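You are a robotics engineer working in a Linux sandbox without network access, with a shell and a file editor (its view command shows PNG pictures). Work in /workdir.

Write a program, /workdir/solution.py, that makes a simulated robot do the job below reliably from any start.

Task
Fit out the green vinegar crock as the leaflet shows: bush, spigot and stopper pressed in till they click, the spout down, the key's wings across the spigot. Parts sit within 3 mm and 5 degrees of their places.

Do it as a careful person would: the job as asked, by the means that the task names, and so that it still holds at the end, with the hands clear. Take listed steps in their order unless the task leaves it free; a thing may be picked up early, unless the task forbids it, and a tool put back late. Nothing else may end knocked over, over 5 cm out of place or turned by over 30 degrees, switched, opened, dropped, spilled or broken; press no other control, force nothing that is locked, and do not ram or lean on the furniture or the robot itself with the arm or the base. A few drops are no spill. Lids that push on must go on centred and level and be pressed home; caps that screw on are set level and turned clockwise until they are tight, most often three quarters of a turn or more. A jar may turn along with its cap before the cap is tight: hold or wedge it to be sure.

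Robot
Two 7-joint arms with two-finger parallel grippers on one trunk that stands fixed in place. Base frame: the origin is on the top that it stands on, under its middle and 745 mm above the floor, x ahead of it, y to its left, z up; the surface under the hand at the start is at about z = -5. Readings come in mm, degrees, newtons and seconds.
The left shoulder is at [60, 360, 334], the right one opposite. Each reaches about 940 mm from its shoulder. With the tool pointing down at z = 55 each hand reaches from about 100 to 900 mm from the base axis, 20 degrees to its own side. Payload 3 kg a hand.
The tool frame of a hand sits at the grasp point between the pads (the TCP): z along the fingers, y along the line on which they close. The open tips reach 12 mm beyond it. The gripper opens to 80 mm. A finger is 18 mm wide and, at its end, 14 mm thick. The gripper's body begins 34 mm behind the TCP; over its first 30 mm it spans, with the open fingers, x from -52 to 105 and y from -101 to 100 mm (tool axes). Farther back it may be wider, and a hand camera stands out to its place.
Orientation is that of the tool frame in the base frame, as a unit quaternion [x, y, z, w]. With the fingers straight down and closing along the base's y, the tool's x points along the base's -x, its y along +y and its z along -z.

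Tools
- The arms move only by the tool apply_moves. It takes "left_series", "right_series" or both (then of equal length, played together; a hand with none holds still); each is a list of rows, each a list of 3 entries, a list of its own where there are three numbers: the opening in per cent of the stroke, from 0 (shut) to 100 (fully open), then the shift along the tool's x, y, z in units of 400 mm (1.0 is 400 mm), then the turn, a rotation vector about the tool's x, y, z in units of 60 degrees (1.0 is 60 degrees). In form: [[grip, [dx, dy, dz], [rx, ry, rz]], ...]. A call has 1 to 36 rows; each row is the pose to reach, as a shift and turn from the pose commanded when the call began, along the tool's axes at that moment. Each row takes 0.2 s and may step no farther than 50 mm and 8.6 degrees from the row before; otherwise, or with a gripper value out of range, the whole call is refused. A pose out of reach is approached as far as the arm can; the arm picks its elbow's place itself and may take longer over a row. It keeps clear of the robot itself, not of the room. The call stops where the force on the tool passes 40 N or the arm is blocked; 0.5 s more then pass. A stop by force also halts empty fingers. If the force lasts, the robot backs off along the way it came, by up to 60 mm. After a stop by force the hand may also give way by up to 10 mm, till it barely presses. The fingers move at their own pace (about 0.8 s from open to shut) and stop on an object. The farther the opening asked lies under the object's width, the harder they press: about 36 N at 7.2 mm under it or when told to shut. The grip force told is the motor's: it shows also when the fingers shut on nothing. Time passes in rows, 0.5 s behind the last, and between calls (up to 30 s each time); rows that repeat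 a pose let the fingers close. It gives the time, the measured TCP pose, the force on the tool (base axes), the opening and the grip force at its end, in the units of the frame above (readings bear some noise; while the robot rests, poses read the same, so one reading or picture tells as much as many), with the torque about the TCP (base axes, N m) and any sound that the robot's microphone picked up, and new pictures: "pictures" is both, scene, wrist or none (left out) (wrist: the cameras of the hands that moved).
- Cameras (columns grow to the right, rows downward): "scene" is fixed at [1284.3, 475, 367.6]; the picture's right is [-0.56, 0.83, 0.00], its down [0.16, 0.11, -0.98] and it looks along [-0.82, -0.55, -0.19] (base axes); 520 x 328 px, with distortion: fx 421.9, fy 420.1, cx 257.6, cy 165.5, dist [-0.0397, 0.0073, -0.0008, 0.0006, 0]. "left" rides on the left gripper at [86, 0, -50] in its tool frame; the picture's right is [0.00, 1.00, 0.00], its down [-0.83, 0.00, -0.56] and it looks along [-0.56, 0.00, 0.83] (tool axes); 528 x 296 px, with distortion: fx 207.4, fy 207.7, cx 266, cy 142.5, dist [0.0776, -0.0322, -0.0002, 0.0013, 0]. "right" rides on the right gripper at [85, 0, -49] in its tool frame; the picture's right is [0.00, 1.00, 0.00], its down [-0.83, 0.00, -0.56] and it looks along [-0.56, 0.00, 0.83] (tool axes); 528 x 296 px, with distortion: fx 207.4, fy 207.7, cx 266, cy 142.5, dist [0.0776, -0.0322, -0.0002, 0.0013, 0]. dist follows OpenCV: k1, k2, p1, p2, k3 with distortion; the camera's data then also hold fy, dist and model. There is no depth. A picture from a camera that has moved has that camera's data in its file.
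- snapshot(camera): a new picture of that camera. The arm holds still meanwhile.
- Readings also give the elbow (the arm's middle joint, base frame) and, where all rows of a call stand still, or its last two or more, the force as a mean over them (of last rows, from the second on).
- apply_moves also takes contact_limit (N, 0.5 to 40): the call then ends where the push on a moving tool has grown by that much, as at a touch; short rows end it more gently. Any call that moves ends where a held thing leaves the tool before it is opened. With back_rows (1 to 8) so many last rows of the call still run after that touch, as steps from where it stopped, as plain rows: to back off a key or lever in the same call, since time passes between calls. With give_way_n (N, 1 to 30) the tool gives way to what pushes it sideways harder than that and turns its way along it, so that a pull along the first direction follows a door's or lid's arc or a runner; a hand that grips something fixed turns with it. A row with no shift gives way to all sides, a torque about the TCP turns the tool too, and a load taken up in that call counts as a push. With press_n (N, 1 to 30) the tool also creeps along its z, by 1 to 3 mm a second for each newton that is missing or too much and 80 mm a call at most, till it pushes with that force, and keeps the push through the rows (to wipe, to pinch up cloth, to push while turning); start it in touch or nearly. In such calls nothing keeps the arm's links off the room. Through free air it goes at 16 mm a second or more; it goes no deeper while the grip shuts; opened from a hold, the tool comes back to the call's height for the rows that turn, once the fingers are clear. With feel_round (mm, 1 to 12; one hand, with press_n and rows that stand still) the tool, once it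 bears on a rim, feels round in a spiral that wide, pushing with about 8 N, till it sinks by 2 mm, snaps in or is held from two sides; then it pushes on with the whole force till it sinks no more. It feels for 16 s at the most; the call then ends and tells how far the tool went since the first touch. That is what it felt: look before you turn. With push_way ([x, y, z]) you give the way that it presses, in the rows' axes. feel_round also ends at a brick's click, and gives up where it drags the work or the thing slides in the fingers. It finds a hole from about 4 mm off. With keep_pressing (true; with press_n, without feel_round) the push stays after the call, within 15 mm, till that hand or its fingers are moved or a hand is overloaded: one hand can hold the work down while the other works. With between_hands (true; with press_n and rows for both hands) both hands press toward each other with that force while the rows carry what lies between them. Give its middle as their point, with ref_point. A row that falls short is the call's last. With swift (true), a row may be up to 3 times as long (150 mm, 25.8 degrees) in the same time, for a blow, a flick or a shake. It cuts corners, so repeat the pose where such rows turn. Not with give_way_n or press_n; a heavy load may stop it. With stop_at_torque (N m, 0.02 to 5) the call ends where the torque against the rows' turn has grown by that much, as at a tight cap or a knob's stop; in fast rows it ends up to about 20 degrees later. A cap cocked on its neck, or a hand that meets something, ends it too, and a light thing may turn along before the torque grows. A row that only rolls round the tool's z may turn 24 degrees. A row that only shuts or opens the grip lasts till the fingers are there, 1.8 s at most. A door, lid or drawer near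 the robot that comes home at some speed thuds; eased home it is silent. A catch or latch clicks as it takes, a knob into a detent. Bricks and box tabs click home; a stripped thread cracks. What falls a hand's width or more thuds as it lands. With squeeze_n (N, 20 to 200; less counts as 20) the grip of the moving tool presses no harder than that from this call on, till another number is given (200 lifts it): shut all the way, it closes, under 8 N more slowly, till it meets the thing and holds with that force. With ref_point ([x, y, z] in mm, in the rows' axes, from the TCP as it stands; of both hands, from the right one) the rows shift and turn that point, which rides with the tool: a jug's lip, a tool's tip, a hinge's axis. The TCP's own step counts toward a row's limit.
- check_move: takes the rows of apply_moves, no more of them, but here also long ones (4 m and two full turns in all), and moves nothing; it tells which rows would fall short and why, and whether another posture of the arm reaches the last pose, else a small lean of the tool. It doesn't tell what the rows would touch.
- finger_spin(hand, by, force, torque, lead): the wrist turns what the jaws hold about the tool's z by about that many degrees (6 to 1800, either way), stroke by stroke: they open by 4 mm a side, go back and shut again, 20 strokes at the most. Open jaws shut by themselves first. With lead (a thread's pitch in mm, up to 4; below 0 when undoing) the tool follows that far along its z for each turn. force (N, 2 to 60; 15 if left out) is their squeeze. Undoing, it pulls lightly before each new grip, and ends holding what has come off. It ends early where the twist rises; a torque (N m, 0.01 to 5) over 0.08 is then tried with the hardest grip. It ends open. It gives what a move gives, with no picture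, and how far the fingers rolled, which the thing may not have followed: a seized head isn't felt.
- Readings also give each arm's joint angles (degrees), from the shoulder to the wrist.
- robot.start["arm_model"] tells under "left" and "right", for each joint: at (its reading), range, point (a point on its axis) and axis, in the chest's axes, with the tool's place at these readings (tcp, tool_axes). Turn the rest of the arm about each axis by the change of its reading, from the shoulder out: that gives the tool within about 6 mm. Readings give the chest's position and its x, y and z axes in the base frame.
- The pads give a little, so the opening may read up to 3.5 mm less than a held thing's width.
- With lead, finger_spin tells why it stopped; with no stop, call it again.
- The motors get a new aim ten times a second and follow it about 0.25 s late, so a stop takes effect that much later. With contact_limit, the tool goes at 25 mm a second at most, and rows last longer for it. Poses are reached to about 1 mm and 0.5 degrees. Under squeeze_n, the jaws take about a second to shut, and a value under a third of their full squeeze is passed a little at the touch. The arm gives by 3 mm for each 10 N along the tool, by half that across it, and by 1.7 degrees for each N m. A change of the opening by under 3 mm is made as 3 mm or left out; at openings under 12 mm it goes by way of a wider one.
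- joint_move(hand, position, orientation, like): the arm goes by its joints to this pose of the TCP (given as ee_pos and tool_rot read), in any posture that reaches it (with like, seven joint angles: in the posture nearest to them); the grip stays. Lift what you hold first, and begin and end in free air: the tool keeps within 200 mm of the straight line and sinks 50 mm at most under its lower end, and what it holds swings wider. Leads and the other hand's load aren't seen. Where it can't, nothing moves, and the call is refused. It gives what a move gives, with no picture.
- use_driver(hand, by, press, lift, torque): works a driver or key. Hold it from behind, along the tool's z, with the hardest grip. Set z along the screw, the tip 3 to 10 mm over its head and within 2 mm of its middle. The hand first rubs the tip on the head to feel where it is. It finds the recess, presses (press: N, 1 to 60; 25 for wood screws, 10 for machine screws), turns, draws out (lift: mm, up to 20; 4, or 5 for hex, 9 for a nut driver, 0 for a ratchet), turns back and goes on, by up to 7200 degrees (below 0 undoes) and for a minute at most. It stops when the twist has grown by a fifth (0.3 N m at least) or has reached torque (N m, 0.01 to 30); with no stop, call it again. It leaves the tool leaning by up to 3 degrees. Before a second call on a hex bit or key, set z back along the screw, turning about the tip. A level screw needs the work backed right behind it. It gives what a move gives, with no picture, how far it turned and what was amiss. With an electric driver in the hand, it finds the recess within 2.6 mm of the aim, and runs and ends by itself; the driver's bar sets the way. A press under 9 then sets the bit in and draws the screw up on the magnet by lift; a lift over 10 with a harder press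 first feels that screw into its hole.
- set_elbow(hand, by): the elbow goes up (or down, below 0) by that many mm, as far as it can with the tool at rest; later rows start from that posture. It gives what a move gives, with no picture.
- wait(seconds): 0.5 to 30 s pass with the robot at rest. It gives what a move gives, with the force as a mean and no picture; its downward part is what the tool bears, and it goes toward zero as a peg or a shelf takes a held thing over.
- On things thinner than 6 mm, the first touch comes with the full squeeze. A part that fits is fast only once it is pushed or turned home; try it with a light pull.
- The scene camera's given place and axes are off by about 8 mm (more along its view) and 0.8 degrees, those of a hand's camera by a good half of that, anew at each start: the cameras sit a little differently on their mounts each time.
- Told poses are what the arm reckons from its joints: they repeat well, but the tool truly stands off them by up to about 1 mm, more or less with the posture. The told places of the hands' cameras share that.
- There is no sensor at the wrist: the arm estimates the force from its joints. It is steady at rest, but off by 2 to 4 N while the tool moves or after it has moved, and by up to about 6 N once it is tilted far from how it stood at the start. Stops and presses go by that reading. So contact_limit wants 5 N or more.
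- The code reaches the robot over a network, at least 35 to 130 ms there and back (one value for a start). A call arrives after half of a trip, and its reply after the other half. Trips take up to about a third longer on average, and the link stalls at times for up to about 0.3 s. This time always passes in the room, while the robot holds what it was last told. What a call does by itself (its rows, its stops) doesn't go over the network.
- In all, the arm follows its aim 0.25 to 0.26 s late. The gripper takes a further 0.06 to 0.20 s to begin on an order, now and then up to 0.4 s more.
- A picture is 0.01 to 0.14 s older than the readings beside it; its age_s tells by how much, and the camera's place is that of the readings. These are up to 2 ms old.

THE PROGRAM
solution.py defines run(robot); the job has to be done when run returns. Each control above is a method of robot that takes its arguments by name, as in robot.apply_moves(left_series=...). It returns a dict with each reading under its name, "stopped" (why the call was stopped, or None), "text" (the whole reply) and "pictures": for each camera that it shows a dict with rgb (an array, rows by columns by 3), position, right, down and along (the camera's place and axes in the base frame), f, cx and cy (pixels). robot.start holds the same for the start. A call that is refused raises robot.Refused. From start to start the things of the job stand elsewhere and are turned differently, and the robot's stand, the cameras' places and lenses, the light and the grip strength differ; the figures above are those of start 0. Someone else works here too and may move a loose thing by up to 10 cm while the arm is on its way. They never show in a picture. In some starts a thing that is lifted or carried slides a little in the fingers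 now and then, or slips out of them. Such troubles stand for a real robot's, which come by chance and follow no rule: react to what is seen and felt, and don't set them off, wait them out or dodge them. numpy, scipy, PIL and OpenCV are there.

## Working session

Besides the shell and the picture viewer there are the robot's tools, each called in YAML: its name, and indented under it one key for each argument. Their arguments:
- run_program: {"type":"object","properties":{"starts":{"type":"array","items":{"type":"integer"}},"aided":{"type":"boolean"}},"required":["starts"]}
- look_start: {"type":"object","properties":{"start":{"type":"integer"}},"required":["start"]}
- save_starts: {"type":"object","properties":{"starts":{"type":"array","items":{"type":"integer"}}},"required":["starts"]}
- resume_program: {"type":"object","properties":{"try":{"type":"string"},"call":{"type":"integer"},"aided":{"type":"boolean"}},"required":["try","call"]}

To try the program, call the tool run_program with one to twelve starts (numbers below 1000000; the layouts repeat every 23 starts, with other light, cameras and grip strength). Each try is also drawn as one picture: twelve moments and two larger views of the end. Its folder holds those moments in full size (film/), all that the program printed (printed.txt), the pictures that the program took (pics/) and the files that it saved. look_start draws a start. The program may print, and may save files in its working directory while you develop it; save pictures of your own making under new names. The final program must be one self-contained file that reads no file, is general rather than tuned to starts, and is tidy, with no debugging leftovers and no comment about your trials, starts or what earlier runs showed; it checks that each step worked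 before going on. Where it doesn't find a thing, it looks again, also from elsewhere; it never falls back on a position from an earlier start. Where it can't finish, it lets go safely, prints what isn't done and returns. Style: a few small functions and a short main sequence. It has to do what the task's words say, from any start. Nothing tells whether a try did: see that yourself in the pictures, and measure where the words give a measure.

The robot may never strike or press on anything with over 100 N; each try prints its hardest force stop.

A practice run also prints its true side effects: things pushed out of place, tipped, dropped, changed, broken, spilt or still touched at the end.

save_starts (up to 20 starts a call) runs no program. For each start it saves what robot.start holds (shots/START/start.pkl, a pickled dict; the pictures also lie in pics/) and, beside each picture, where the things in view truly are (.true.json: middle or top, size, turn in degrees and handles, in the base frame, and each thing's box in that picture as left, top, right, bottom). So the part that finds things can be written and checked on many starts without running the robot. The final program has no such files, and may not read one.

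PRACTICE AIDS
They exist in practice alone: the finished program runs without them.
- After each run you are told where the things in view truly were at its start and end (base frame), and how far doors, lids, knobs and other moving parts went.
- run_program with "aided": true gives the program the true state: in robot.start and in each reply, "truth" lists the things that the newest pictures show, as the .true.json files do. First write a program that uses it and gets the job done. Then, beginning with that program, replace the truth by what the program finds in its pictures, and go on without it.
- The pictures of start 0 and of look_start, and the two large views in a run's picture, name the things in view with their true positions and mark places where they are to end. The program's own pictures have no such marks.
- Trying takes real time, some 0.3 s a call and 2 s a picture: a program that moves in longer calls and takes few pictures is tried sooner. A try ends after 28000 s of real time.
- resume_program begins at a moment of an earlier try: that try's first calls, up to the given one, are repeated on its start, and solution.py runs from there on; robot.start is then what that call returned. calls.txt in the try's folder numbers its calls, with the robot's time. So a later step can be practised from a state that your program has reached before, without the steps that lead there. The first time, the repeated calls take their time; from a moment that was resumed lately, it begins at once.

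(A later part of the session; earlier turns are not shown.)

```bash
cd /workdir && pkill -f mock2; cat mk.sh && wc -l src/*.py && cat src/a_geom.py src/b_models.py
```

```text
#!/bin/bash
cd /workdir; cat src/a_geom.py src/b_models.py src/c_view.py src/d_find.py src/e_arm.py src/f_task.py src/y_truth.py "$@" src/z_dbg.py > solution.py; python3 -m py_compile solution.py
  128 src/a_geom.py
  104 src/b_models.py
  148 src/c_view.py
  140 src/d_find.py
  317 src/e_arm.py
  532 src/f_task.py
   17 src/y_truth.py
   40 src/z_dbg.py
 1426 total
"""Fit out the vinegar crock: bush, spigot, key, grate, lid, filling cup and stopper, in the leaflet's order.

Every thing has a solid model. Its pose is found by fitting the model's edges to the pictures of the hand
cameras. Lengths are in mm, angles in degrees, poses are 4 x 4 matrices.
"""
import heapq
import itertools
import random
from dataclasses import dataclass
from functools import cached_property

import cv2
import numpy as np
from numpy.linalg import inv, norm
from scipy.spatial import cKDTree
from scipy.spatial.transform import Rotation


# ---------------------------------------------------------------- poses

def pose(x=0.0, y=0.0, z=0.0, roll=0.0, pitch=0.0, yaw=0.0):
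    return frame(Rotation.from_euler("xyz", [roll, pitch, yaw], degrees=True).as_matrix(), [x, y, z])


def frame(axes, origin):
    result = np.eye(4)
    result[:3, :3], result[:3, 3] = axes, origin
    return result


def apply(at, points):
    return np.asarray(points, float) @ at[:3, :3].T + at[:3, 3]


def turn_between(a, b):
    """The rotation vector from a to b, in a's axes."""
    return Rotation.from_matrix(a[:3, :3].T @ b[:3, :3]).as_rotvec(degrees=True)


def gap(a, b):
    return norm(a[:3, 3] - b[:3, 3])


def heading(vector):
    return np.degrees(np.arctan2(vector[1], vector[0]))


def angle(a, b):
    return np.degrees(np.arccos(np.clip(np.dot(a, b), -1, 1)))


def unit(vectors):
    return vectors / np.maximum(norm(vectors, axis=-1, keepdims=True), 1e-9)


def blend(a, b, share):
    turn = Rotation.from_rotvec(share * turn_between(a, b), degrees=True).as_matrix()
    return frame(a[:3, :3] @ turn, a[:3, 3] + share * (b[:3, 3] - a[:3, 3]))


# ---------------------------------------------------------------- solid models

WHOLE = (0, 0, 0, np.inf)


class Solid:
    """A profile of (radius, height) corners, listed anticlockwise, swept round the z axis of `at`.

    With `slab`, the section is a rectangle that is so many times as long in x as in y. With `stretch`, the halves of
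    the round section are drawn apart by that much each way along y.
    """

    def __init__(self, profile, at=pose(), slab=None, stretch=0):
        profile = np.array(profile, float)
        self.profile, self.at, self.slab, self.stretch = profile, at, slab, stretch
        self.low = profile[:, 1].min() - 1
        cells = np.round((profile - [0, self.low]) * 4).astype(np.int32)
        self.mask = cv2.fillPoly(np.zeros(cells.max(0)[::-1] + 3, np.uint8), [cells], 1)
        if slab:
            section = np.array([[slab, 1], [-slab, 1], [-slab, -1], [slab, -1]])
        else:
            turns = np.radians(np.arange(3.75, 360, 7.5) if profile[:, 0].max() > 14 else np.arange(7.5, 360, 15))
            section = np.c_[np.cos(turns), np.sin(turns)]
        drawn = np.sign(section) * [0, stretch]
        rings = apply(at, [np.c_[r * section + drawn, np.full(len(section), z)] for r, z in profile])
        above, beside = np.roll(rings, -1, 0), np.roll(rings, -1, 1)
        faces = unit(np.cross(np.roll(above, -1, 1) - rings, above - beside))
        faces[profile[:, 0] + np.roll(profile[:, 0], -1) == 0] = 0
        spacing = max(2, norm(np.ptp(rings, axis=(0, 1))) / 30)
        edges = []
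        for ends, others in ((beside, np.roll(faces, 1, 0)), (above, np.roll(faces, 1, 1))):
            for a, b, one, other in zip(*(v.reshape(-1, 3) for v in (rings, ends, faces, others))):
                if norm(b - a) > 0.1 and norm(one) > 0.5 and norm(other) > 0.5 and one @ other < 0.99999:
                    count = max(1, round(norm(b - a) / spacing))
                    edges += [(a + (b - a) * (i + 0.5) / count, unit(b - a), one, other) for i in range(count)]
        self.edges, self.bands = np.array(edges), np.concatenate([rings, above], 1)

    def contains(self, points):
        x, y, z = np.moveaxis(apply(inv(self.at), points), -1, 0)
        y = np.maximum(abs(y) - self.stretch, 0)
        radius = np.maximum(abs(x) / self.slab, y) if self.slab else np.hypot(x, y)
        rows = np.clip(np.round((z - self.low) * 4), 0, self.mask.shape[0] - 1).astype(int)
        return self.mask[rows, np.minimum(np.round(radius * 4), self.mask.shape[1] - 1).astype(int)] > 0


def hidden(points, eye, bodies):
    """Which points lie behind one of the (model, pose) bodies, seen from the eye."""
    rays = points[:, None] + unit(eye - points)[:, None] * np.geomspace(1.5, 190, 30)[:, None]
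    result = np.zeros(len(points), bool)
    for model, at in bodies:
        local = apply(inv(at), rays)
        for solid in model:
            result |= solid.contains(local).any(1)
    return result


def outline(model, at, eye, others=(), focus=WHOLE):
    """Points and directions of the silhouettes and creases that the eye sees, within the sphere `focus`."""
    points, along, one, other = np.concatenate([solid.edges for solid in model]).transpose(1, 0, 2)
    to_eye = apply(inv(at), eye) - points
    sees_one, sees_other = (one * to_eye).sum(1) > 0, (other * to_eye).sum(1) > 0
    keep = np.flatnonzero((sees_one != sees_other) | (sees_one & ((one * other).sum(1) < 0.8)))
    keep = keep[norm(points[keep] - focus[:3], axis=1) < focus[3]]
    lifted = apply(at, points[keep] + 0.4 * unit(one[keep] + other[keep]))
    keep = keep[~hidden(lifted, eye, [(model, at), *others])]
    return points[keep], along[keep]


@dataclass(eq=False)
class Thing:
    """Something in the workplace; `at` is its pose while that is known."""
    name: str
    tint: tuple
    model: list
    turns: tuple = (0,)         # turns about its z axis that leave it looking the same
    at: np.ndarray = None

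    @property
    def cloud(self):
        return np.concatenate([solid.edges[:, 0] for solid in self.model])

    @cached_property
    def middle(self):
        return self.cloud.mean(0)


@dataclass(eq=False)
class Part(Thing):
    """A thing that goes into its seat along its own -z. Once fitted, it counts as a piece of the crock."""
    seat: np.ndarray = None     # its place, in the crock's frame
    mouth: tuple = None         # the sphere of the crock that is looked at to aim it
    depth: float = 0            # how far it goes in
    snaps: bool = False
    handle: float = 0           # how far up its axis the fingers take it
    width: float = 0            # its width there
    lean: float = 100           # how far from its axis the hand may lean
    lies: tuple = ()            # the ways it can lie once fallen: its axis's tilt and its turn about that axis
    spot: np.ndarray = None     # where it was last
    strayed: bool = False       # whether it had to be looked for, and so may lie askew
    sticks: np.ndarray = None   # its pose in the crock's frame while it is part way in
    fitted: bool = False        # whether it is home

    @property
    def started(self):
        return self.sticks is not None


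# Tints as log(red / green) and log(blue / green), taken from the board's.
GREY, GREEN, CREAM = (0, 0), (-0.26, -0.54), (0.09, -0.15)
CORK, BOXWOOD, OAK, ROSEWOOD = (0.25, -0.35), (0.23, -0.47), (0.29, -0.4), (0.25, -0.2)
ROUND = tuple(range(0, 360, 30))
BOARD = Thing("board", GREY, [
    Solid([(0, -12), (450, -12), (450, 0), (0, 0)], slab=170 / 450),
    Solid([(6, 0), (15, 0), (15, 18), (6, 18)], pose(80, 310)),
    Solid([(6, 0), (16, 0), (16, 18), (6, 18)], pose(80, -330)),
    Solid([(0, 0), (17, 0), (17, 22), (0, 22)], pose(48, -200), slab=0.25),
    Solid([(0, 0), (13, 0), (13, 6), (0, 6)], pose(66, -200), slab=0.3),
    Solid([(0, 0), (11.5, 0), (11.5, 33), (0, 33)], pose(32, 210), slab=0.45),
    Solid([(0, 0), (11.5, 0), (11.5, 19), (0, 19)], pose(75, 210), slab=1)])
CROCK = Thing("crock", GREEN, [
    Solid([(0, 36), (56, 36), (71.6, 60.5), (80, 90), (81, 120), (79.3, 145.5), (69, 165.5), (58.3, 185.5), (60, 210.4),
           (51.8, 210.4), (49.3, 207.4), (49.3, 158), (42, 158), (42, 140), (0, 140)]),
    Solid([(13.4, 70), (23.8, 70), (20, 97), (15, 97), (13.4, 95)], pose(z=80, pitch=90))])
BUSH = Part("bush", CORK, [
    Solid([(7.2, -18), (12.2, -18), (13, -16.5), (13, 0), (16.2, 0), (15.6, 16), (8.8, 16), (7.2, 14)])],
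    ROUND, seat=pose(97, 0, 80, pitch=90), mouth=(97, 0, 80, 34), depth=18, snaps=True, handle=16.5, width=32,
    lean=180, lies=((0, 0), (79, 0), (180, 0)))
SPIGOT = Part("spigot", BOXWOOD, [
    Solid([(0, -26), (6, -26), (7, -24.5), (7, 0), (11, 0), (9.3, 20), (6.9, 20), (6.9, 54), (0, 58)]),
    Solid([(0, -13), (12.4, -13), (12.4, 14), (6.9, 14), (5.4, 12), (5.4, -10), (0, -10)],
          pose(z=29, pitch=-90)),
    Solid([(0, -6), (5, -4), (6.9, 0), (6.6, 13.5), (0, 13.5)], pose(4, 0, 56, pitch=71))],
    seat=pose(113, 0, 80, pitch=90), mouth=(113, 0, 80, 28), depth=26, snaps=True, handle=29, width=25,
    lean=124, lies=((0, 0), (82, 0), (87, 90), (87, -90), (90, 180)))
KEY = Part("key", ROSEWOOD, [
    Solid([(0, 0), (3.7, 0), (4.7, 1.5), (4.7, 22.2), (8, 22.2), (8, 23.4), (0, 27)]),
    Solid([(0, 26.7), (2.5, 26.8), (3.8, 27.6), (4.6, 28.9), (4.6, 41.7), (3.8, 43), (2.5, 43.8), (0, 43.9)],
          stretch=14.1)],
    (0, 180), seat=pose(142, 0, 71), mouth=(146, 0, 82, 38), depth=23, handle=35, width=38,
    lies=((98, 0), (90, 90)))
GRATE = Part("grate", OAK, [
    Solid([(0, 0), (47, 0), (48.2, 1.5), (48.2, 7.5), (6.5, 7.5), (6.5, 28), (8.4, 32), (8.4, 52), (0, 52)])],
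    ROUND, seat=pose(z=158), mouth=(0, 0, 210, 66), depth=52, handle=42, width=16)
LID = Part("lid", GREEN, [
    Solid([(5.8, 10), (43, 10), (43, 0), (48, 0), (48, 10), (60.5, 10), (61, 14), (17.6, 25.5), (16, 40),
           (8.2, 40), (5.8, 38)])],
    ROUND, seat=pose(z=200.7), mouth=(0, 0, 210, 66), depth=9.5, handle=33.5, width=34)
CUP = Part("cup", CREAM, [
    Solid([(0, 0), (4.5, 0), (5.5, 1.5), (5.5, 24), (19.5, 44.6), (21.1, 64), (18.1, 64), (16.7, 62),
           (16.7, 47), (0, 47)])],
    ROUND, seat=pose(z=210.7), mouth=(0, 0, 238, 26), depth=30, handle=55, width=41, lies=((72, 0),))
STOPPER = Part("stopper", ROSEWOOD, [
    Solid([(0, 0), (15, 0), (16.2, 1.5), (16.2, 14), (20.8, 14), (20.8, 17.5), (10, 21.5), (11, 33.5),
           (6, 37), (0, 37)])],
    ROUND, seat=pose(z=260.7), mouth=(0, 0, 270, 32), depth=14, snaps=True, handle=30.5, width=21,
    lies=((70, 0), (122, 0)))
PARTS = [BUSH, SPIGOT, KEY, GRATE, LID, CUP, STOPPER]
TAP = [BUSH, SPIGOT, KEY]       # pressing these in would slide or tip the crock

# The hand in the tool's frame: a pad's outline and a finger's hulls (y from the jaw's face), and covering spheres.
PAD = [(9, -1.2, 9.3), (9, 9.4, 9.4), (9, 9.5, -5.3), (-9, 8.6, -5.2), (-9, 0, -5.3)]
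FINGER = [[(10.5, -1.5, 11), (10.5, 16, 11), (10.5, -1.5, -7), (10.5, 17, -7)],
          [(12, 7, -6), (12, 17, -6), (12, 5, -40), (12, 34, -40)]]
FINGER_SPHERES = [(3, 7, 3, 9), (-3, 7, 3, 9), (0, 9, -7, 12), (0, 15, -21, 14)]
HAND = np.array([(x, y, z, 12) for x in (-20, 20) for y in range(-90, 91, 30) for z in (-46, -88)]
                + [(x, y, z, 13) for x, z in ((70, -47), (95, -63)) for y in (-10, 10)]
                + [(-40, 0, -46, 12), (-40, 0, -88, 12), (60, 0, -75, 18)]
                + [(0, 0, z, 56) for z in (-140, -200, -260)], float)
DOWN = pose(roll=180)
PLAY = 13       # how much wider than a thing the fingers open to pass it
```

```bash
cd /workdir && cat src/c_view.py src/d_find.py
```

```text
# ---------------------------------------------------------------- seeing

class View:
    """One picture of a hand camera, with the camera's pose corrected by its mount."""

    def __init__(self, picture, tool, opening, mount=pose(), load=None, hold=None):
        axes = Rotation.from_matrix(np.column_stack([picture[k] for k in ("right", "down", "along")])).as_matrix()
        self.at = frame(axes, picture["position"]) @ mount
        self.eye, self.tool, self.opening, self.lens = self.at[:3, 3], tool, opening, picture
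        rgb = cv2.GaussianBlur(np.asarray(picture["rgb"], np.float32), (0, 0), 0.6)
        self.contrast = rgb @ np.float32([[0.33, 1.5, 1], [0.33, -1.5, 1], [0.33, 0, -2]])
        self.light = cv2.GaussianBlur(rgb.mean(2), (0, 0), 3) + 15
        self.tint = np.log(rgb + 14) @ np.float32([[1, 0], [-1, -1], [0, 1]])
        self.likenesses = {}
        self.clear = np.pad(np.ones(np.subtract(rgb.shape[:2], 6), np.uint8), 3)
        for side, piece in itertools.product((1, -1), FINGER):
            corners = [(x * edge, side * (opening / 2 + y), z) for x, y, z in piece for edge in (1, -1)]
            cv2.fillConvexPoly(self.clear, cv2.convexHull(np.int32(self.project(apply(tool, corners)))), 0)
        for solid in load.model if load else []:
            for band in self.project(apply(tool @ hold, solid.bands)):
                hull = cv2.convexHull(np.int32(band))
                cv2.polylines(cv2.fillConvexPoly(self.clear, hull, 0), [hull], True, 0, 7)
        self.grain = grain(self.contrast)
        self.grain *= (self.clear / (norm(self.grain, axis=2) + (self.light / 8) ** 2))[..., None]

    def project(self, points):
        x, y, z = np.moveaxis(apply(inv(self.at), points), -1, 0)
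        x, y = x / np.maximum(z, 1), y / np.maximum(z, 1)
        k1, k2, p1, p2, k3 = self.lens["dist"]
        r = np.minimum(x * x + y * y, 2.2)
        scale = 1 + r * (k1 + r * (k2 + r * k3)) + np.clip(2 * (p1 * y + p2 * x), -0.1, 0.1)
        return np.stack([(x * scale + p2 * r) * self.lens["f"] + self.lens["cx"],
                         (y * scale + p1 * r) * self.lens["fy"] + self.lens["cy"]], -1)

    def bodies(self, but):
        """The models and poses of what else may stand in the way."""
        return [(thing.model, thing.at) for thing in (CROCK, *PARTS) if thing is not but and thing.at is not None]

    def likeness(self, tint):
        """How well each pixel matches the tint, from 0 to 1. The board serves as a grey card."""
        if tint not in self.likenesses:
            grey = np.exp(-(norm(self.tint - (-0.025, -0.07), axis=2) / 0.125) ** 4) * self.clear
            if tint == GREY:
                return grey
            top = self.project(apply(BOARD.at, np.mgrid[-168:169:8, -448:449:8, :1].reshape(3, -1).T))
            board = cv2.fillConvexPoly(np.zeros_like(self.clear), cv2.convexHull(np.int32(top.clip(-9999, 9999))), 1)
            card = self.tint[grey * board > 0.3]
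            seen = self.tint - (np.median(card, 0) if len(card) > 50 else (-0.025, -0.07))
            strength = seen @ tint / np.dot(tint, tint)
            astray = norm(seen - strength[..., None] * tint, axis=2) / (0.05 + 0.15 * norm(tint))
            window = np.interp(strength, [0.25, 0.6, 1.5, 2], [0, 1, 1, 0])
            if tint[0] > 0.2:       # off the board, the table and the floor look like the wooden parts
                window *= board
            self.likenesses[tint] = np.float32(window * np.exp(-astray ** 2) * self.clear)
        return self.likenesses[tint]

    def across(self, points, along):
        """The picture's direction across each edge."""
        return unit(self.project(points + 0.2 * along) - self.project(points))[:, ::-1] * [1, -1]

    def edges_near(self, pixels, across, reach):
        """How far across each pixel the likeliest edge lies, and how clear it is (0 to 1)."""
        steps = np.arange(-reach - 1, reach + 1.1, 0.5)
        line = sample(self.contrast, pixels[:, None] + across[:, None] * steps[:, None], cv2.INTER_CUBIC)
        slope = norm(line[:, 2:] - line[:, :-2], axis=2) / sample(self.light, pixels[:, None]).clip(1)
        before, here, after = slope[:, :-2], slope[:, 1:-1], slope[:, 2:]
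        peaks = here * (here >= before) * (here > after)
        best = np.arange(len(pixels)), np.argmax(peaks * np.exp(-(steps[2:-2] / reach) ** 2), 1)
        fine = 0.25 * (after - before)[best] / np.maximum((2 * here - before - after)[best], 1e-6)
        clarity = np.clip((peaks[best] - 0.03) / 0.15, 0, 1) * sample(self.clear, pixels[:, None])[:, 0]
        return steps[2:-2][best[1]] + np.clip(fine, -0.5, 0.5), clarity


def sample(image, pixels, mode=cv2.INTER_NEAREST):
    return cv2.remap(image, np.float32(np.clip(pixels, -9, 9999)), None, mode)


def grain(image):
    """The edge at each pixel, as a vector at twice its angle: dark on light is the same as light on dark."""
    dx, dy = (np.atleast_3d(cv2.Scharr(image, -1, *order)) / 16 for order in ((1, 0), (0, 1)))
    return np.dstack([(dx * dx - dy * dy).sum(2), (2 * dx * dy).sum(2)])


def nudge(change):
    return frame(Rotation.from_rotvec(change[3:], degrees=True).as_matrix(), change[:3])


def fit_edges(sets, moved, spread, reach, start):
    """The change that best lays edges onto the pictures' edges, and the share of edges that then agree.

    `sets` holds (view, points, directions); `moved(change)` is the points' pose; `spread` is how large each
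    of the six changes is likely to be.
    """
    found, seen = [], 0
    for view, points, along in sets:
        at = moved(start)
        pixels, across = view.project(apply(at, points)), view.across(apply(at, points), along @ at[:3, :3].T)
        shift, clarity = view.edges_near(pixels, across, reach)
        seen += int(sample(view.clear, pixels[None]).sum())
        found.append((view, points, across, (pixels * across).sum(1) + shift, clarity))

    def misses(change):
        at = moved(change)
        return np.concatenate([(view.project(apply(at, points)) * across).sum(1) - aim
                               for view, points, across, aim, _ in found])

    clarity, change, spread = np.concatenate([f[-1] for f in found]), np.array(start, float), np.maximum(spread, 1e-4)
    for _ in range(3):
        miss = misses(change)
        rates = np.array([(misses(change + 0.01 * e) - miss) / 0.01 for e in np.eye(6)])
        weight = clarity / (1 + (3 * miss / reach) ** 2)
        change -= np.linalg.solve((rates * weight) @ rates.T + np.diag(spread ** -2.0),
                                  (rates * weight) @ miss + change / spread ** 2)
    return change, (clarity * (abs(misses(change)) < 0.8)).sum() / max(seen, 20)


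def pad_edges(opening, size=1.0):
    """Points and directions along the outline of both pads, drawn at that size."""
    corners = (np.array(PAD) - (0, 3, 0)) * size + (0, 3 + opening / 2, 0)
    corners = np.array([corners, corners * (1, -1, 1)])
    shares, sides = np.linspace(0.2, 0.8, 8)[:, None, None, None], np.diff(corners, axis=1)
    return (corners[:, :-1] + shares * sides).reshape(-1, 3), unit(shares * sides).reshape(-1, 3)


def find_mount(shots):
    """How the camera truly sits on the hand, from the dark pads' outline in (picture, tool, opening) shots."""
    views = [View(*shot) for shot in shots]
    hands = np.array([inv(view.at) @ view.tool for view in views])
    hand = frame(Rotation.from_matrix(hands[:, :3, :3]).mean().as_matrix(), hands[:, :3, 3].mean(0))
    for view in views:
        view.at, view.clear = pose(), np.ones_like(view.clear)

    def darker_inside(change):
        at = inv(nudge(change)) @ hand
        inner, outer = ([sample(view.contrast, view.project(apply(at, pad_edges(view.opening, size)[0]))[None])[..., 0]
                         for view in views] for size in (0.6, 1.35))
        return np.tanh(2 * np.log(np.add(outer, 6) / np.add(inner, 6))).mean()

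    sets, tries = [(view, *pad_edges(view.opening)) for view in views], []
    for change in np.mgrid[-8:9:4, -8:9:4, -15:16:6, :1, :1, :1].reshape(6, -1).T:
        for reach in (8, 4, 2, 1.5):
            change, agree = fit_edges(sets, lambda c: inv(nudge(c)) @ hand, [8, 8, 8, 0, 0, 0.3], reach, change)
        tries.append((agree + darker_inside(change), change))
    agree, change = max(tries, key=lambda t: t[0])
    note("mount", change, agree, max([0] + [a for a, c in tries if norm(c - change) > 1.5]))
    return nudge(change)


def refine(thing, at, views, spread, pivot=None, reaches=(4, 2.5, 1.5), focus=WHOLE):
    """The thing's pose after fitting its edges, shifted and turned in the pivot's frame, and how well they agree."""
    pivot, change, agree = pose(*at[:3, 3]) if pivot is None else pivot, np.zeros(6), 0
    spin = np.r_[0, 0, 0, at[:3, 2] @ pivot[:3, :3]] * (thing.turns is ROUND)

    def moved(change):
        return pivot @ nudge(change - spin * (spin @ change)) @ inv(pivot) @ at

    for reach in reaches:
        sets = [(view, *outline(thing.model, moved(change), view.eye, view.bodies(thing), focus)) for view in views]
        if sets := [edges for edges in sets if len(edges[1])]:
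            change, agree = fit_edges(sets, moved, spread, reach, change)
    return moved(change), agree


def slide(thing, at, view, radius):
    """Slide the thing level, by about the radius at most, to where its silhouette best matches in colour and edges."""
    middle = apply(at, thing.middle)
    if angle(unit(middle - view.eye), view.at[:3, 2]) > 58:
        return 0, at
    rates = (view.project(middle + np.eye(3)[:2]) - view.project(middle)).T
    bands = [band for solid in thing.model for band in view.project(apply(at, solid.bands)).clip(-200, 700)]
    pixels = np.concatenate(bands)
    border, reach = int(min(np.ptp(pixels, axis=0).mean() / 7, 12)) + 2, int(radius * norm(rates, 2))
    low = np.floor(pixels.min(0)) - border
    size = np.int32(np.ceil(pixels.max(0)) + border - low + 1)
    fine = np.zeros(3 * size[::-1], np.float32)
    for band in bands:
        cv2.fillConvexPoly(fine, cv2.convexHull(np.int32(3 * (band - low) + 1.5)), 1)
    mask = cv2.resize(fine, size, interpolation=cv2.INTER_AREA)
    ring = cv2.dilate(mask, cv2.getStructuringElement(cv2.MORPH_ELLIPSE, (2 * border + 1,) * 2))
    ring -= cv2.dilate(mask, np.ones((3, 3)))
    edges = grain(mask) * mask.sum() / norm(grain(mask), axis=2).sum()
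    seen, clear = (cv2.warpAffine(np.float32(image), np.c_[np.eye(2), reach - low], size + 2 * reach)
                   for image in (np.dstack([view.likeness(thing.tint), view.grain]), view.clear))
    scores = cv2.matchTemplate(seen, np.dstack([mask - ring * min(1, mask.sum() / ring.sum()), edges]), cv2.TM_CCORR)
    scores /= 2 * np.maximum(cv2.matchTemplate(clear, mask, cv2.TM_CCORR), min(0.7 * mask.sum(), 4000))
    _, score, _, best = cv2.minMaxLoc(scores)
    return score, pose(*np.linalg.lstsq(rates, np.subtract(best, reach))[0]) @ at


def find(thing, views, rests, spots, radius, spread):
    """How sure the best match is (0 to 2) of any of these resting poses near any of the spots, and its pose."""
    room, fits = Room(thing), []
    tries = [(*slide(thing, pose(*spot) @ rest, view, radius), view) for view in views for spot in spots for rest in rests]
    for score, at, view in sorted(tries, key=lambda t: -t[0]):
        if score < 0.15 or len(fits) > 30:
            break
        if sum(gap(at, other) < 15 for _, other in fits) < 4 and (thing not in PARTS or room.has_place(thing, at, view)):
            at, agree = refine(thing, slide(thing, at, view, radius / 4)[1], [view], spread)
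            fits.append((slide(thing, at, view, 0)[0] + agree, at))
    return max(fits, key=lambda fit: fit[0], default=(0, None))


def find_board(views):
    """The board's pose, with x toward the edge that lies away from the robot."""
    sure, at = find(BOARD, views, [pose(z=7, yaw=yaw) for yaw in range(-90, 90, 3)], [(450, 0)], 350, [20, 20, 0, 0, 0, 3])
    note("board", sure)
    if sure < 0.5:
        raise Lost("the parts board is not in sight")
    return refine(BOARD, at, views, [20, 20, 5, 0, 0, 3], reaches=(12, 6, 3, 1.5))[0]


def find_crock(views):
    spots = apply(BOARD.at, list(itertools.product((-80, 80), range(-320, 321, 160), [0])))[:, :2]
    sure, at = find(CROCK, views, [frame(BOARD.at[:3, :3], [0, 0, BOARD.at[2, 3]])], spots, 120, [9, 9, 3, 0, 0, 0])
    note("crock", sure)
    if sure < 0.9:
        raise Lost("the crock is not in sight")
    at, _ = refine(CROCK, at, views, [5, 5, 5, 0, 0, 0])
    turned = [at @ pose(yaw=yaw) for yaw in range(0, 360, 3)]
    at = max(turned, key=lambda at: sum(slide(CROCK, at, view, 0)[0] for view in views))
    return refine(CROCK, at, views, [5, 5, 5, 0, 0, 5])[0]


def grounded(part, at):
    """The part's pose with these axes when it touches the plane z = 0 over the origin."""
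    return frame(at[:3, :3], [0, 0, -(part.cloud @ at[2, :3]).min()])


def find_part(part, views, middle, span, lies=()):
    """How surely and where the pictures show the part near the middle, as laid out or lying in one of these ways."""
    rests = [{BUSH: pose(z=22, pitch=90), SPIGOT: pose(z=32, pitch=90)}.get(part, pose())]
    rests += [grounded(part, pose(pitch=tilt) @ pose(yaw=turn)) for tilt, turn in lies]
    rests = [pose(z=BOARD.at[2, 3], yaw=yaw) @ rest for rest in rests
             for yaw in range(0, 360 // len(part.turns) if abs(rest[2, 2]) > 0.99 else 360, 15)]
    shifts = [(x, y, 0) for x in range(-span[0], span[0] + 1, 90) for y in range(-span[1], span[1] + 1, 90)]
    sure, at = find(part, views, rests, apply(frame(BOARD.at[:3, :3], middle), shifts)[:, :2], 60, [5, 5, 0, 0, 0, 10])
    note("find", part.name, sure)
    return sure, at


def find_strayed(part, views, middle):
    """How surely and where two pictures show a part that has moved or fallen, perhaps onto or against something."""
    askew = list(itertools.product(range(12, 180, 16), range(0, 360 // len(part.turns), 30)))
    best = (0, None)
    for span, lies in (((135, 135), part.lies), ((0, 0), askew)):
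        if best[0] > 1.45 or (at := find_part(part, views[:1], middle, span, lies)[1]) is None:
            break
        at, agree = measure(part, around(at, 3), views)
        sure, middle = agree + min(slide(part, at, view, 0)[0] for view in views), apply(at, part.middle)
        note("stereo", agree, sure)
        if sure > best[0] + 0.12:
            best = sure, at
    return best


def measure(thing, starts, views, focus=WHOLE, yaw=3):
    """The best fit from any of these poses, with the height free, and how well it agrees."""
    tilt = 3 if thing in PARTS and thing.strayed and abs(starts[0][2, 2]) < 0.99 else 0
    return max((refine(thing, at, views, [4, 4, 2, tilt, tilt, yaw], reaches=(7, 4, 2.5, 1.5), focus=focus)
                for at in starts), key=lambda fit: fit[1])


def around(at, radius):
    return [at] + [pose(*side * radius * axis) @ at for axis in np.eye(3) for side in (1, -1)]


def track(part, views):
    """The part's pose in these pictures if it is still about where it was; else None."""
    at, agree = measure(part, around(part.at, 3) + [slide(part, part.at, view, 12)[1] for view in views], views)
    cover = max(slide(part, at, view, 0)[0] for view in views)
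    note("track", part.name, cover, agree)
    return at if agree + cover / 3 > 0.5 else None


def track_crock(views, focus):
    """Measure the crock anew: its turn from the whole of it, its place from the piece in focus."""
    starts = [CROCK.at @ pose(x, y) for x in (0, -5, 5) for y in range(-12, 13, 4)]
    at, _ = measure(CROCK, starts, views, focus, yaw=0)
    if focus[0]:
        turned, _ = refine(CROCK, at, views, [8, 8, 2, 0, 0, 4], reaches=(12, 7, 4, 2.5, 1.5))
        at = frame(turned[:3, :3], apply(at, focus[:3])) @ inv(pose(*focus[:3]))
    at, agree = measure(CROCK, around(at, 2), views, focus, yaw=0)
    check(CROCK, "aim", agree, (at - CROCK.at)[:3, 3], at=at)
    if agree < 0.38:
        raise Lost("the crock is not where it was")
    CROCK.at = at
```

```bash
cd /workdir && cat src/e_arm.py
```

```text
# ---------------------------------------------------------------- moving

TRUNK = np.array([(-10, 0, z, 50 if z < 100 else 35) for z in range(0, 900, 30)], float)
BENDS = list(itertools.product([0], (0, -12), [0], (0, 14), [0], (0, -18, 18), (0, -45, 45)))


class Trouble(Exception):
    """A step did not go as it should."""


class Askew(Trouble):
    """The held part has to be put down and taken anew."""


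class Lost(Trouble):
    """The crock has to be looked for."""


def hand_spheres(tool, opening):
    fingers = [(x, side * (opening / 2 + y), z, r) for side in (1, -1) for x, y, z, r in FINGER_SPHERES]
    spheres = np.r_[HAND, fingers]
    return np.c_[apply(tool, spheres[:, :3]), spheres[:, 3]]


def apart(spheres, others):
    return (norm(spheres[:, None, :3] - others[:, :3], axis=2) - spheres[:, 3:] - others[:, 3]).min()


class Room:
    """The free space round the things as they are now known, and before the leaflet that leans behind the board."""

    def __init__(self, *ignored):
        clouds = [apply(t.at, t.cloud) for t in (BOARD, CROCK, *PARTS) if t.at is not None and t not in ignored]
        if BOARD.at is not None:
            clouds.append(apply(BOARD.at, [(-180 - 0.56 * z, y, z) for y in range(-20, 601, 20)
                                           for z in range(10, 271, 20)]))
        self.tree = cKDTree(np.concatenate([TRUNK[:, :3], *clouds]))

    def clearance(self, spheres):
        local = apply(inv(BOARD.at), spheres[:, :3])
        height = local[:, 2] + np.clip((abs(local[:, :2]) - (170, 450)).max(1), 0, 12)
        nearest = np.minimum(self.tree.query(spheres[:, :3])[0], height)
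        return min((nearest - spheres[:, 3]).min(), apart(spheres, TRUNK))

    def has_place(self, part, at, view):
        """Whether the part could be there: not under the crock, not in anything else, and mostly in view."""
        cloud = apply(at, part.cloud[::11])
        on_cradle = cloud[:, 2].min() > BOARD.at[2, 3] + 3
        if gap(at, CROCK.at) < 75 or not (on_cradle or self.tree.query(cloud.mean(0))[0] > 10):
            return False
        return (sample(view.clear, view.project(cloud)[None]) & ~hidden(cloud, view.eye, view.bodies(part))).mean() > 0.7


class Arm:
    clicks = 0      # how many catches hold, going by the sounds heard

    def __init__(self, robot, side):
        self.robot, self.side, self.reply = robot, side, robot.start
        self.mount, self.grip, self.missed = None, self.read("gripper_width"), []
        self.tare()
        self.other = self.load = self.hold = None       # the other arm, the held part and its pose in the tool's frame
        self.origin = self.grasp = self.span = None     # where and how the part was taken, and its width then
        self.seen = self.clarity = None                 # how it looks in the hand, and how clearly it showed at first
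        model = robot.start["arm_model"][side]
        chest = frame(np.transpose(robot.start["chest axes"]), robot.start["chest position"])
        self.zero, self.limits = np.array(model["at"]), np.transpose(model["range"]) + [[6], [-6]]
        self.pivots, self.axes = apply(chest, model["point"]), unit(np.array(model["axis"]) @ chest[:3, :3].T)
        self.tip = chest @ frame(np.transpose(model["tool_axes"]), model["tcp"])
        self.shoulder = self.pivots[0]
        self.home = pose(self.shoulder[0] + 380, self.shoulder[1] * 1.6, 430, 180, 0, 180)
        self.parked = np.r_[hand_spheres(self.home, 80), self.links(self.solve(self.home))]

    def read(self, name):
        return np.array(self.reply[f"{self.side}_{name}"], float)

    def tare(self):
        self.rest_force = self.read("wrist_force")

    def call(self, control, **arguments):
        reply = getattr(self.robot, control)(**arguments)
        sounds = "".join(line for line in reply["text"].splitlines() if line.startswith("heard"))
        Arm.clicks += sounds.count("snap") - sounds.count("pop")
        return reply

    @property
    def tool(self):
        return frame(Rotation.from_quat(self.read("tool_rot")).as_matrix(), self.read("ee_pos"))

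    def forward(self, joints):
        """The tool's pose and the joints' pivots and axes at these joint angles."""
        link, pivots, axes = np.eye(4), [], []
        turns = Rotation.from_rotvec(self.axes * (joints - self.zero)[:, None], degrees=True).as_matrix()
        for pivot, axis, turn in zip(self.pivots, self.axes, turns):
            pivots.append(apply(link, pivot))
            axes.append(link[:3, :3] @ axis)
            link = link @ frame(turn, pivot - turn @ pivot)
        return link @ self.tip, np.array(pivots), np.array(axes)

    def solve(self, goal, joints=None):
        """Joint angles with the elbow up that reach the goal, near the given ones if any; else None."""
        if joints is None:
            joints = self.zero.copy()
            swing = heading(goal[:3, 3] - self.shoulder) - heading(self.tip[:3, 3] - self.shoulder)
            joints[0] += swing * self.axes[0, 2]
            joints[:3] += np.array([-1, 0, 1]) * (joints[0] - np.clip(joints[0], -55, 55))     # the elbow shuns the trunk
            joints[6] += (heading(goal[:3, 1]) - heading(self.tip[:3, 1]) - swing) * self.axes[6, 2]
            joints[6] -= 360 * round((joints[6] - self.limits[:, 6].mean()) / 360)
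        for _ in range(40):
            tool, pivots, axes = self.forward(joints)
            error = np.r_[goal[:3, 3] - tool[:3, 3], 4 * tool[:3, :3] @ turn_between(tool, goal)]
            if norm(error) < 0.5:
                return joints if joints[3] > 36 else None
            rates = np.r_[np.radians(np.cross(axes, tool[:3, 3] - pivots)).T, 4 * axes.T] * [1, 1, 0.3, 1, 1, 1, 1]
            step = rates.T @ np.linalg.solve(rates @ rates.T + 0.05 * np.eye(6), error) * [1, 1, 0.3, 1, 1, 1, 1]
            joints = np.clip(joints + step / max(1, abs(step).max() / 15), *self.limits)
        return None

    def links(self, joints):
        """Spheres (x, y, z, radius) that cover the arm, from its foot to its wrist."""
        _, pivots, axes = self.forward(joints)
        centres = np.r_[np.linspace(pivots[1] - [0, 0, 300], pivots[1], 4), np.linspace(pivots[1], pivots[3], 4)[1:3],
                        [pivots[k] + side * axes[k] for k in (1, 3, 5) for side in (60, -60)],
                        np.linspace(pivots[3], pivots[4], 6)[1:]]
        return np.c_[centres, [100, 85] + [62] * (len(centres) - 2)]

    def spheres(self):
        return np.r_[hand_spheres(self.tool, 80), self.links(self.read("joint angles"))]

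    def strain(self, joints):
        """How awkward a posture is: joints near their ends, the elbow swung out, the elbow or wrist nearly straight."""
        room = np.minimum(joints - self.limits[0], self.limits[1] - joints)
        return np.clip(20 - room, 0, None).sum() + abs(joints[2]) / 3 + max(0, 75 - joints[3]) + max(0, 20 - joints[5])

    def wariness(self, goal):
        """The cost of a pose for being like those that the hand has failed to get to."""
        cost = sum(max(0, 150 - 6 * norm(turn_between(at, goal))) for at in self.missed if gap(at, goal) < 120)
        return cost if cost < 250 else np.inf

    def series(self, start, goals):
        """The rows for these poses. Their rotation vectors run on smoothly past half a turn."""
        rows, last = [], np.zeros(3)
        for goal in goals:
            turn = turn_between(start, goal)
            last = min(turn, turn - 360 * unit(turn), key=lambda same: norm(same - last))
            rows.append([float(np.clip(self.grip / 0.8, 0, 100)), ((inv(start) @ goal)[:3, 3] / 400).round(6).tolist(),
                         (last / 60).round(6).tolist()])
        return {f"{self.side}_series": rows}

    def can_follow(self, way):
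        return "fall short" not in self.call("check_move", **self.series(self.tool, way))["text"]

    def move(self, *goals, grip=None, step=45, rest=0, **options):
        """Go through the poses in straight lines; tells why it stopped early, if it did."""
        self.grip = self.grip if grip is None else grip
        path = [self.tool]
        for a, b in zip((self.tool, *goals), goals):
            count = int(max(gap(a, b) / step, norm(turn_between(a, b)) / 7.5)) + 1
            path += [blend(a, b, (i + 1) / count) for i in range(count)]
        path += [path[-1]] * rest
        for i in range(0, len(path) - 1, 36):
            self.reply = self.call("apply_moves", **self.series(path[i], path[i + 1:i + 37]), **options)
            if self.load and self.read("gripper_width") < 0.6 * self.span:
                name, self.load = self.load.name, None
                raise Trouble(f"the {name} slipped out of the fingers")
            if self.reply["stopped"] or "out of reach" in self.reply["text"]:
                return self.reply["stopped"] or f"the {self.side} hand fell short"
        return None

    def reach(self, *goals, within=1.5, **options):
        """Move through free air and make sure that the hand got there."""
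        stopped = self.move(*goals, **options)
        for _ in range(3):
            if not stopped and within < gap(self.tool, goals[-1]) < 25:
                stopped = self.move(goals[-1], rest=1)
        if self.reply["stopped"] or gap(self.tool, goals[-1]) > 4:
            self.missed.append(goals[-1])
            raise Trouble(stopped or f"the {self.side} hand fell short")

    def shot(self):
        return self.call("snapshot", camera=self.side)["pictures"][self.side], self.tool, self.read("gripper_width")

    def look(self):
        return View(*self.shot(), self.mount, self.load, self.hold)

    def calibrate(self):
        """Find the camera's mount from pictures of the fingers at several openings."""
        shots = []
        for grip in (16, 48, 80):
            self.move(grip=grip, rest=3)
            shots.append(self.shot())
        self.mount = find_mount(shots)


def tightness(clearance):
    return 400 / (clearance + 4) if clearance > 0 else np.inf


def crowding(room, hand):
    """The cost of the hand's nearness to things. Only its fingers may come close to the ground."""
    body, fingers = hand[:len(HAND)], hand[len(HAND):]
    if room.clearance(fingers) < -2:
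        return np.inf
    return tightness(room.clearance(body) - 5) + tightness((room.tree.query(fingers[:, :3])[0] - fingers[:, 3]).min())


def cheapest(choices, *costs):
    """Yields (sum of the costs, choice), cheapest first. The later costs are only worked out as they are needed."""
    queue = [(0, i, choice, costs) for i, choice in enumerate(choices)]
    while queue and queue[0][0] < np.inf:
        total, i, choice, untried = heapq.heappop(queue)
        if untried:
            heapq.heappush(queue, (total + untried[0](*choice), i, choice, untried[1:]))
        else:
            yield total, choice


def easiest(arms, goals, room, openings=80, avoid=None, hover=(0, 0, 75)):
    """Yields (cost, (arm, index)) for the tool poses that an arm can take and hover over, the easiest first."""
    openings, hovers = np.broadcast_to(openings, len(goals)), np.broadcast_to(hover, (len(goals), 3))
    rough = [crowding(room, hand_spheres(goal, opening)) + angle(goal[:3, 2], [0, 0, -1]) / 2
             if goal[2, 2] < -0.2 else np.inf for goal, opening in zip(goals, openings)]

    def posture(arm, i):
        costs = []
        for goal in (goals[i], pose(*hovers[i]) @ goals[i]):
            if (joints := arm.solve(goal)) is None:
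                return np.inf
            links = arm.links(joints)
            body = np.r_[links[8:], hand_spheres(goal, openings[i])]
            others = np.r_[links[:3], arm.other.parked if avoid is None else avoid]
            costs.append(arm.strain(joints) + tightness(room.clearance(body[:-2 * len(FINGER_SPHERES)]) - 5)
                         + tightness((apart(body, others) - 20) / 3))
        return max(costs)

    return cheapest(itertools.product(arms, range(len(goals))),
                    lambda arm, i: rough[i] + abs(goals[i][1, 3] - arm.shoulder[1]) / 30,
                    lambda arm, i: arm.wariness(goals[i]), posture)


def raised(arm, at, joints, height):
    """A pose over this one at that height, set upright and drawn in as far as the arm needs, with its joints."""
    out = (at[:3, 3] - arm.shoulder)[:2]
    height = max(height, at[2, 3])
    easy = pose(*arm.shoulder[:2] + unit(out) * np.clip(norm(out), 350, 680), height, 180, 0, heading(at[:3, 1]) + 90)
    for share in np.linspace(0, 1, 6):
        high = blend(frame(at[:3, :3], [*at[:2, 3], height]), easy, share)
        if (solved := arm.solve(high, joints)) is not None:
            return high, solved
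    return at, joints


def travel(arm, goal, **options):
    """Go up as far as needed to pass everything, then across, with the joints bent aside if need be, then down."""
    room, other, now, last = Room(), arm.other.spheres(), arm.read("joint angles"), arm.solve(goal)
    load = np.empty((0, 3)) if arm.load is None else apply(arm.hold, arm.load.cloud[::20])
    ends = {height: (raised(arm, arm.tool, now, height), raised(arm, goal, last, height))
            for height in range(80, 431, 50) if last is not None}
    ways, blocked = {}, []

    def risk(height, bend):
        (up, first), (down, second) = ends[height]
        span, tools, clearances = abs(second - first).max(), [], []
        shares = np.linspace(0, 1, min(int(span / 7) + 2, 35))[:, None]
        for joints in first + shares * (second - first) + np.sin(np.pi * shares) * bend * min(1, span / 60):
            joints = np.clip(joints, *arm.limits)
            tools.append(arm.forward(joints)[0])
            body = np.r_[hand_spheres(tools[-1], 80), arm.links(joints)[8:], np.insert(apply(tools[-1], load), 3, 0, 1)]
            clearances.append(min(room.clearance(body), apart(body, other) - 12, 30))
            if clearances[-1] <= 0 and len(tools) > 1:
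                return np.inf
        ways[height, bend] = [up, *tools[1:-1], down, goal]
        return ((3 - np.divide(clearances, 10)) ** 4).sum()

    for cost, choice in cheapest(itertools.product(ends, BENDS), lambda height, bend: height / 100 + norm(bend) / 20, risk):
        if blocked.count(choice[0]) < 4 and arm.can_follow(ways[choice]):
            note("travel", arm.side, len(ways), len(blocked), cost, choice)
            return arm.reach(*ways[choice], **options)
        blocked.append(choice[0])
    arm.missed.append(goal)
    raise Trouble(f"the {arm.side} arm finds no free way")


def park(arm):
    """Put the arm out of the other one's way, elbow up."""
    home = arm.home
    if gap(arm.tool, home) > 20:
        travel(arm, home)
    joints = arm.solve(home)
    if abs(joints - arm.read("joint angles")).max() > 15:
        arm.reply = arm.call("joint_move", hand=arm.side, position=home[:3, 3].tolist(), like=joints.tolist(),
                             orientation=Rotation.from_matrix(home[:3, :3]).as_quat().tolist())


def look_at(arms, point, distance, yaws=ROUND, slants=(0, 10)):
    """Point a camera at the point, from so many degrees off the vertical over it; gives its arm."""
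    goals = [pose(*point, pitch=slant, yaw=yaw) @ pose(z=distance, pitch=-34) @ DOWN @ pose(-86, 0, 50)
             for yaw in yaws for slant in slants]
    for _, (arm, i) in easiest(arms, goals, Room(), hover=(0, 0, 0)):
        park(arm.other)
        travel(arm, goals[i], rest=1)
        return arm
    raise Trouble("no camera can get there")


def side_views(arm):
    """Two pictures from either side of where the hand is, as far apart as there is room for."""
    room, middle, views = Room(), arm.tool, []
    for side in (1, -1):
        for at in (middle @ pose(y=side * y) for y in (30, 15, 0)):
            hand = hand_spheres(at, arm.read("gripper_width"))
            if room.clearance(hand) > 10 and apart(hand, arm.other.spheres()) > 20:
                break
        arm.move(at, step=25, rest=1)
        views.append(arm.look())
    arm.reach(middle, step=25, within=3)
    return views
```

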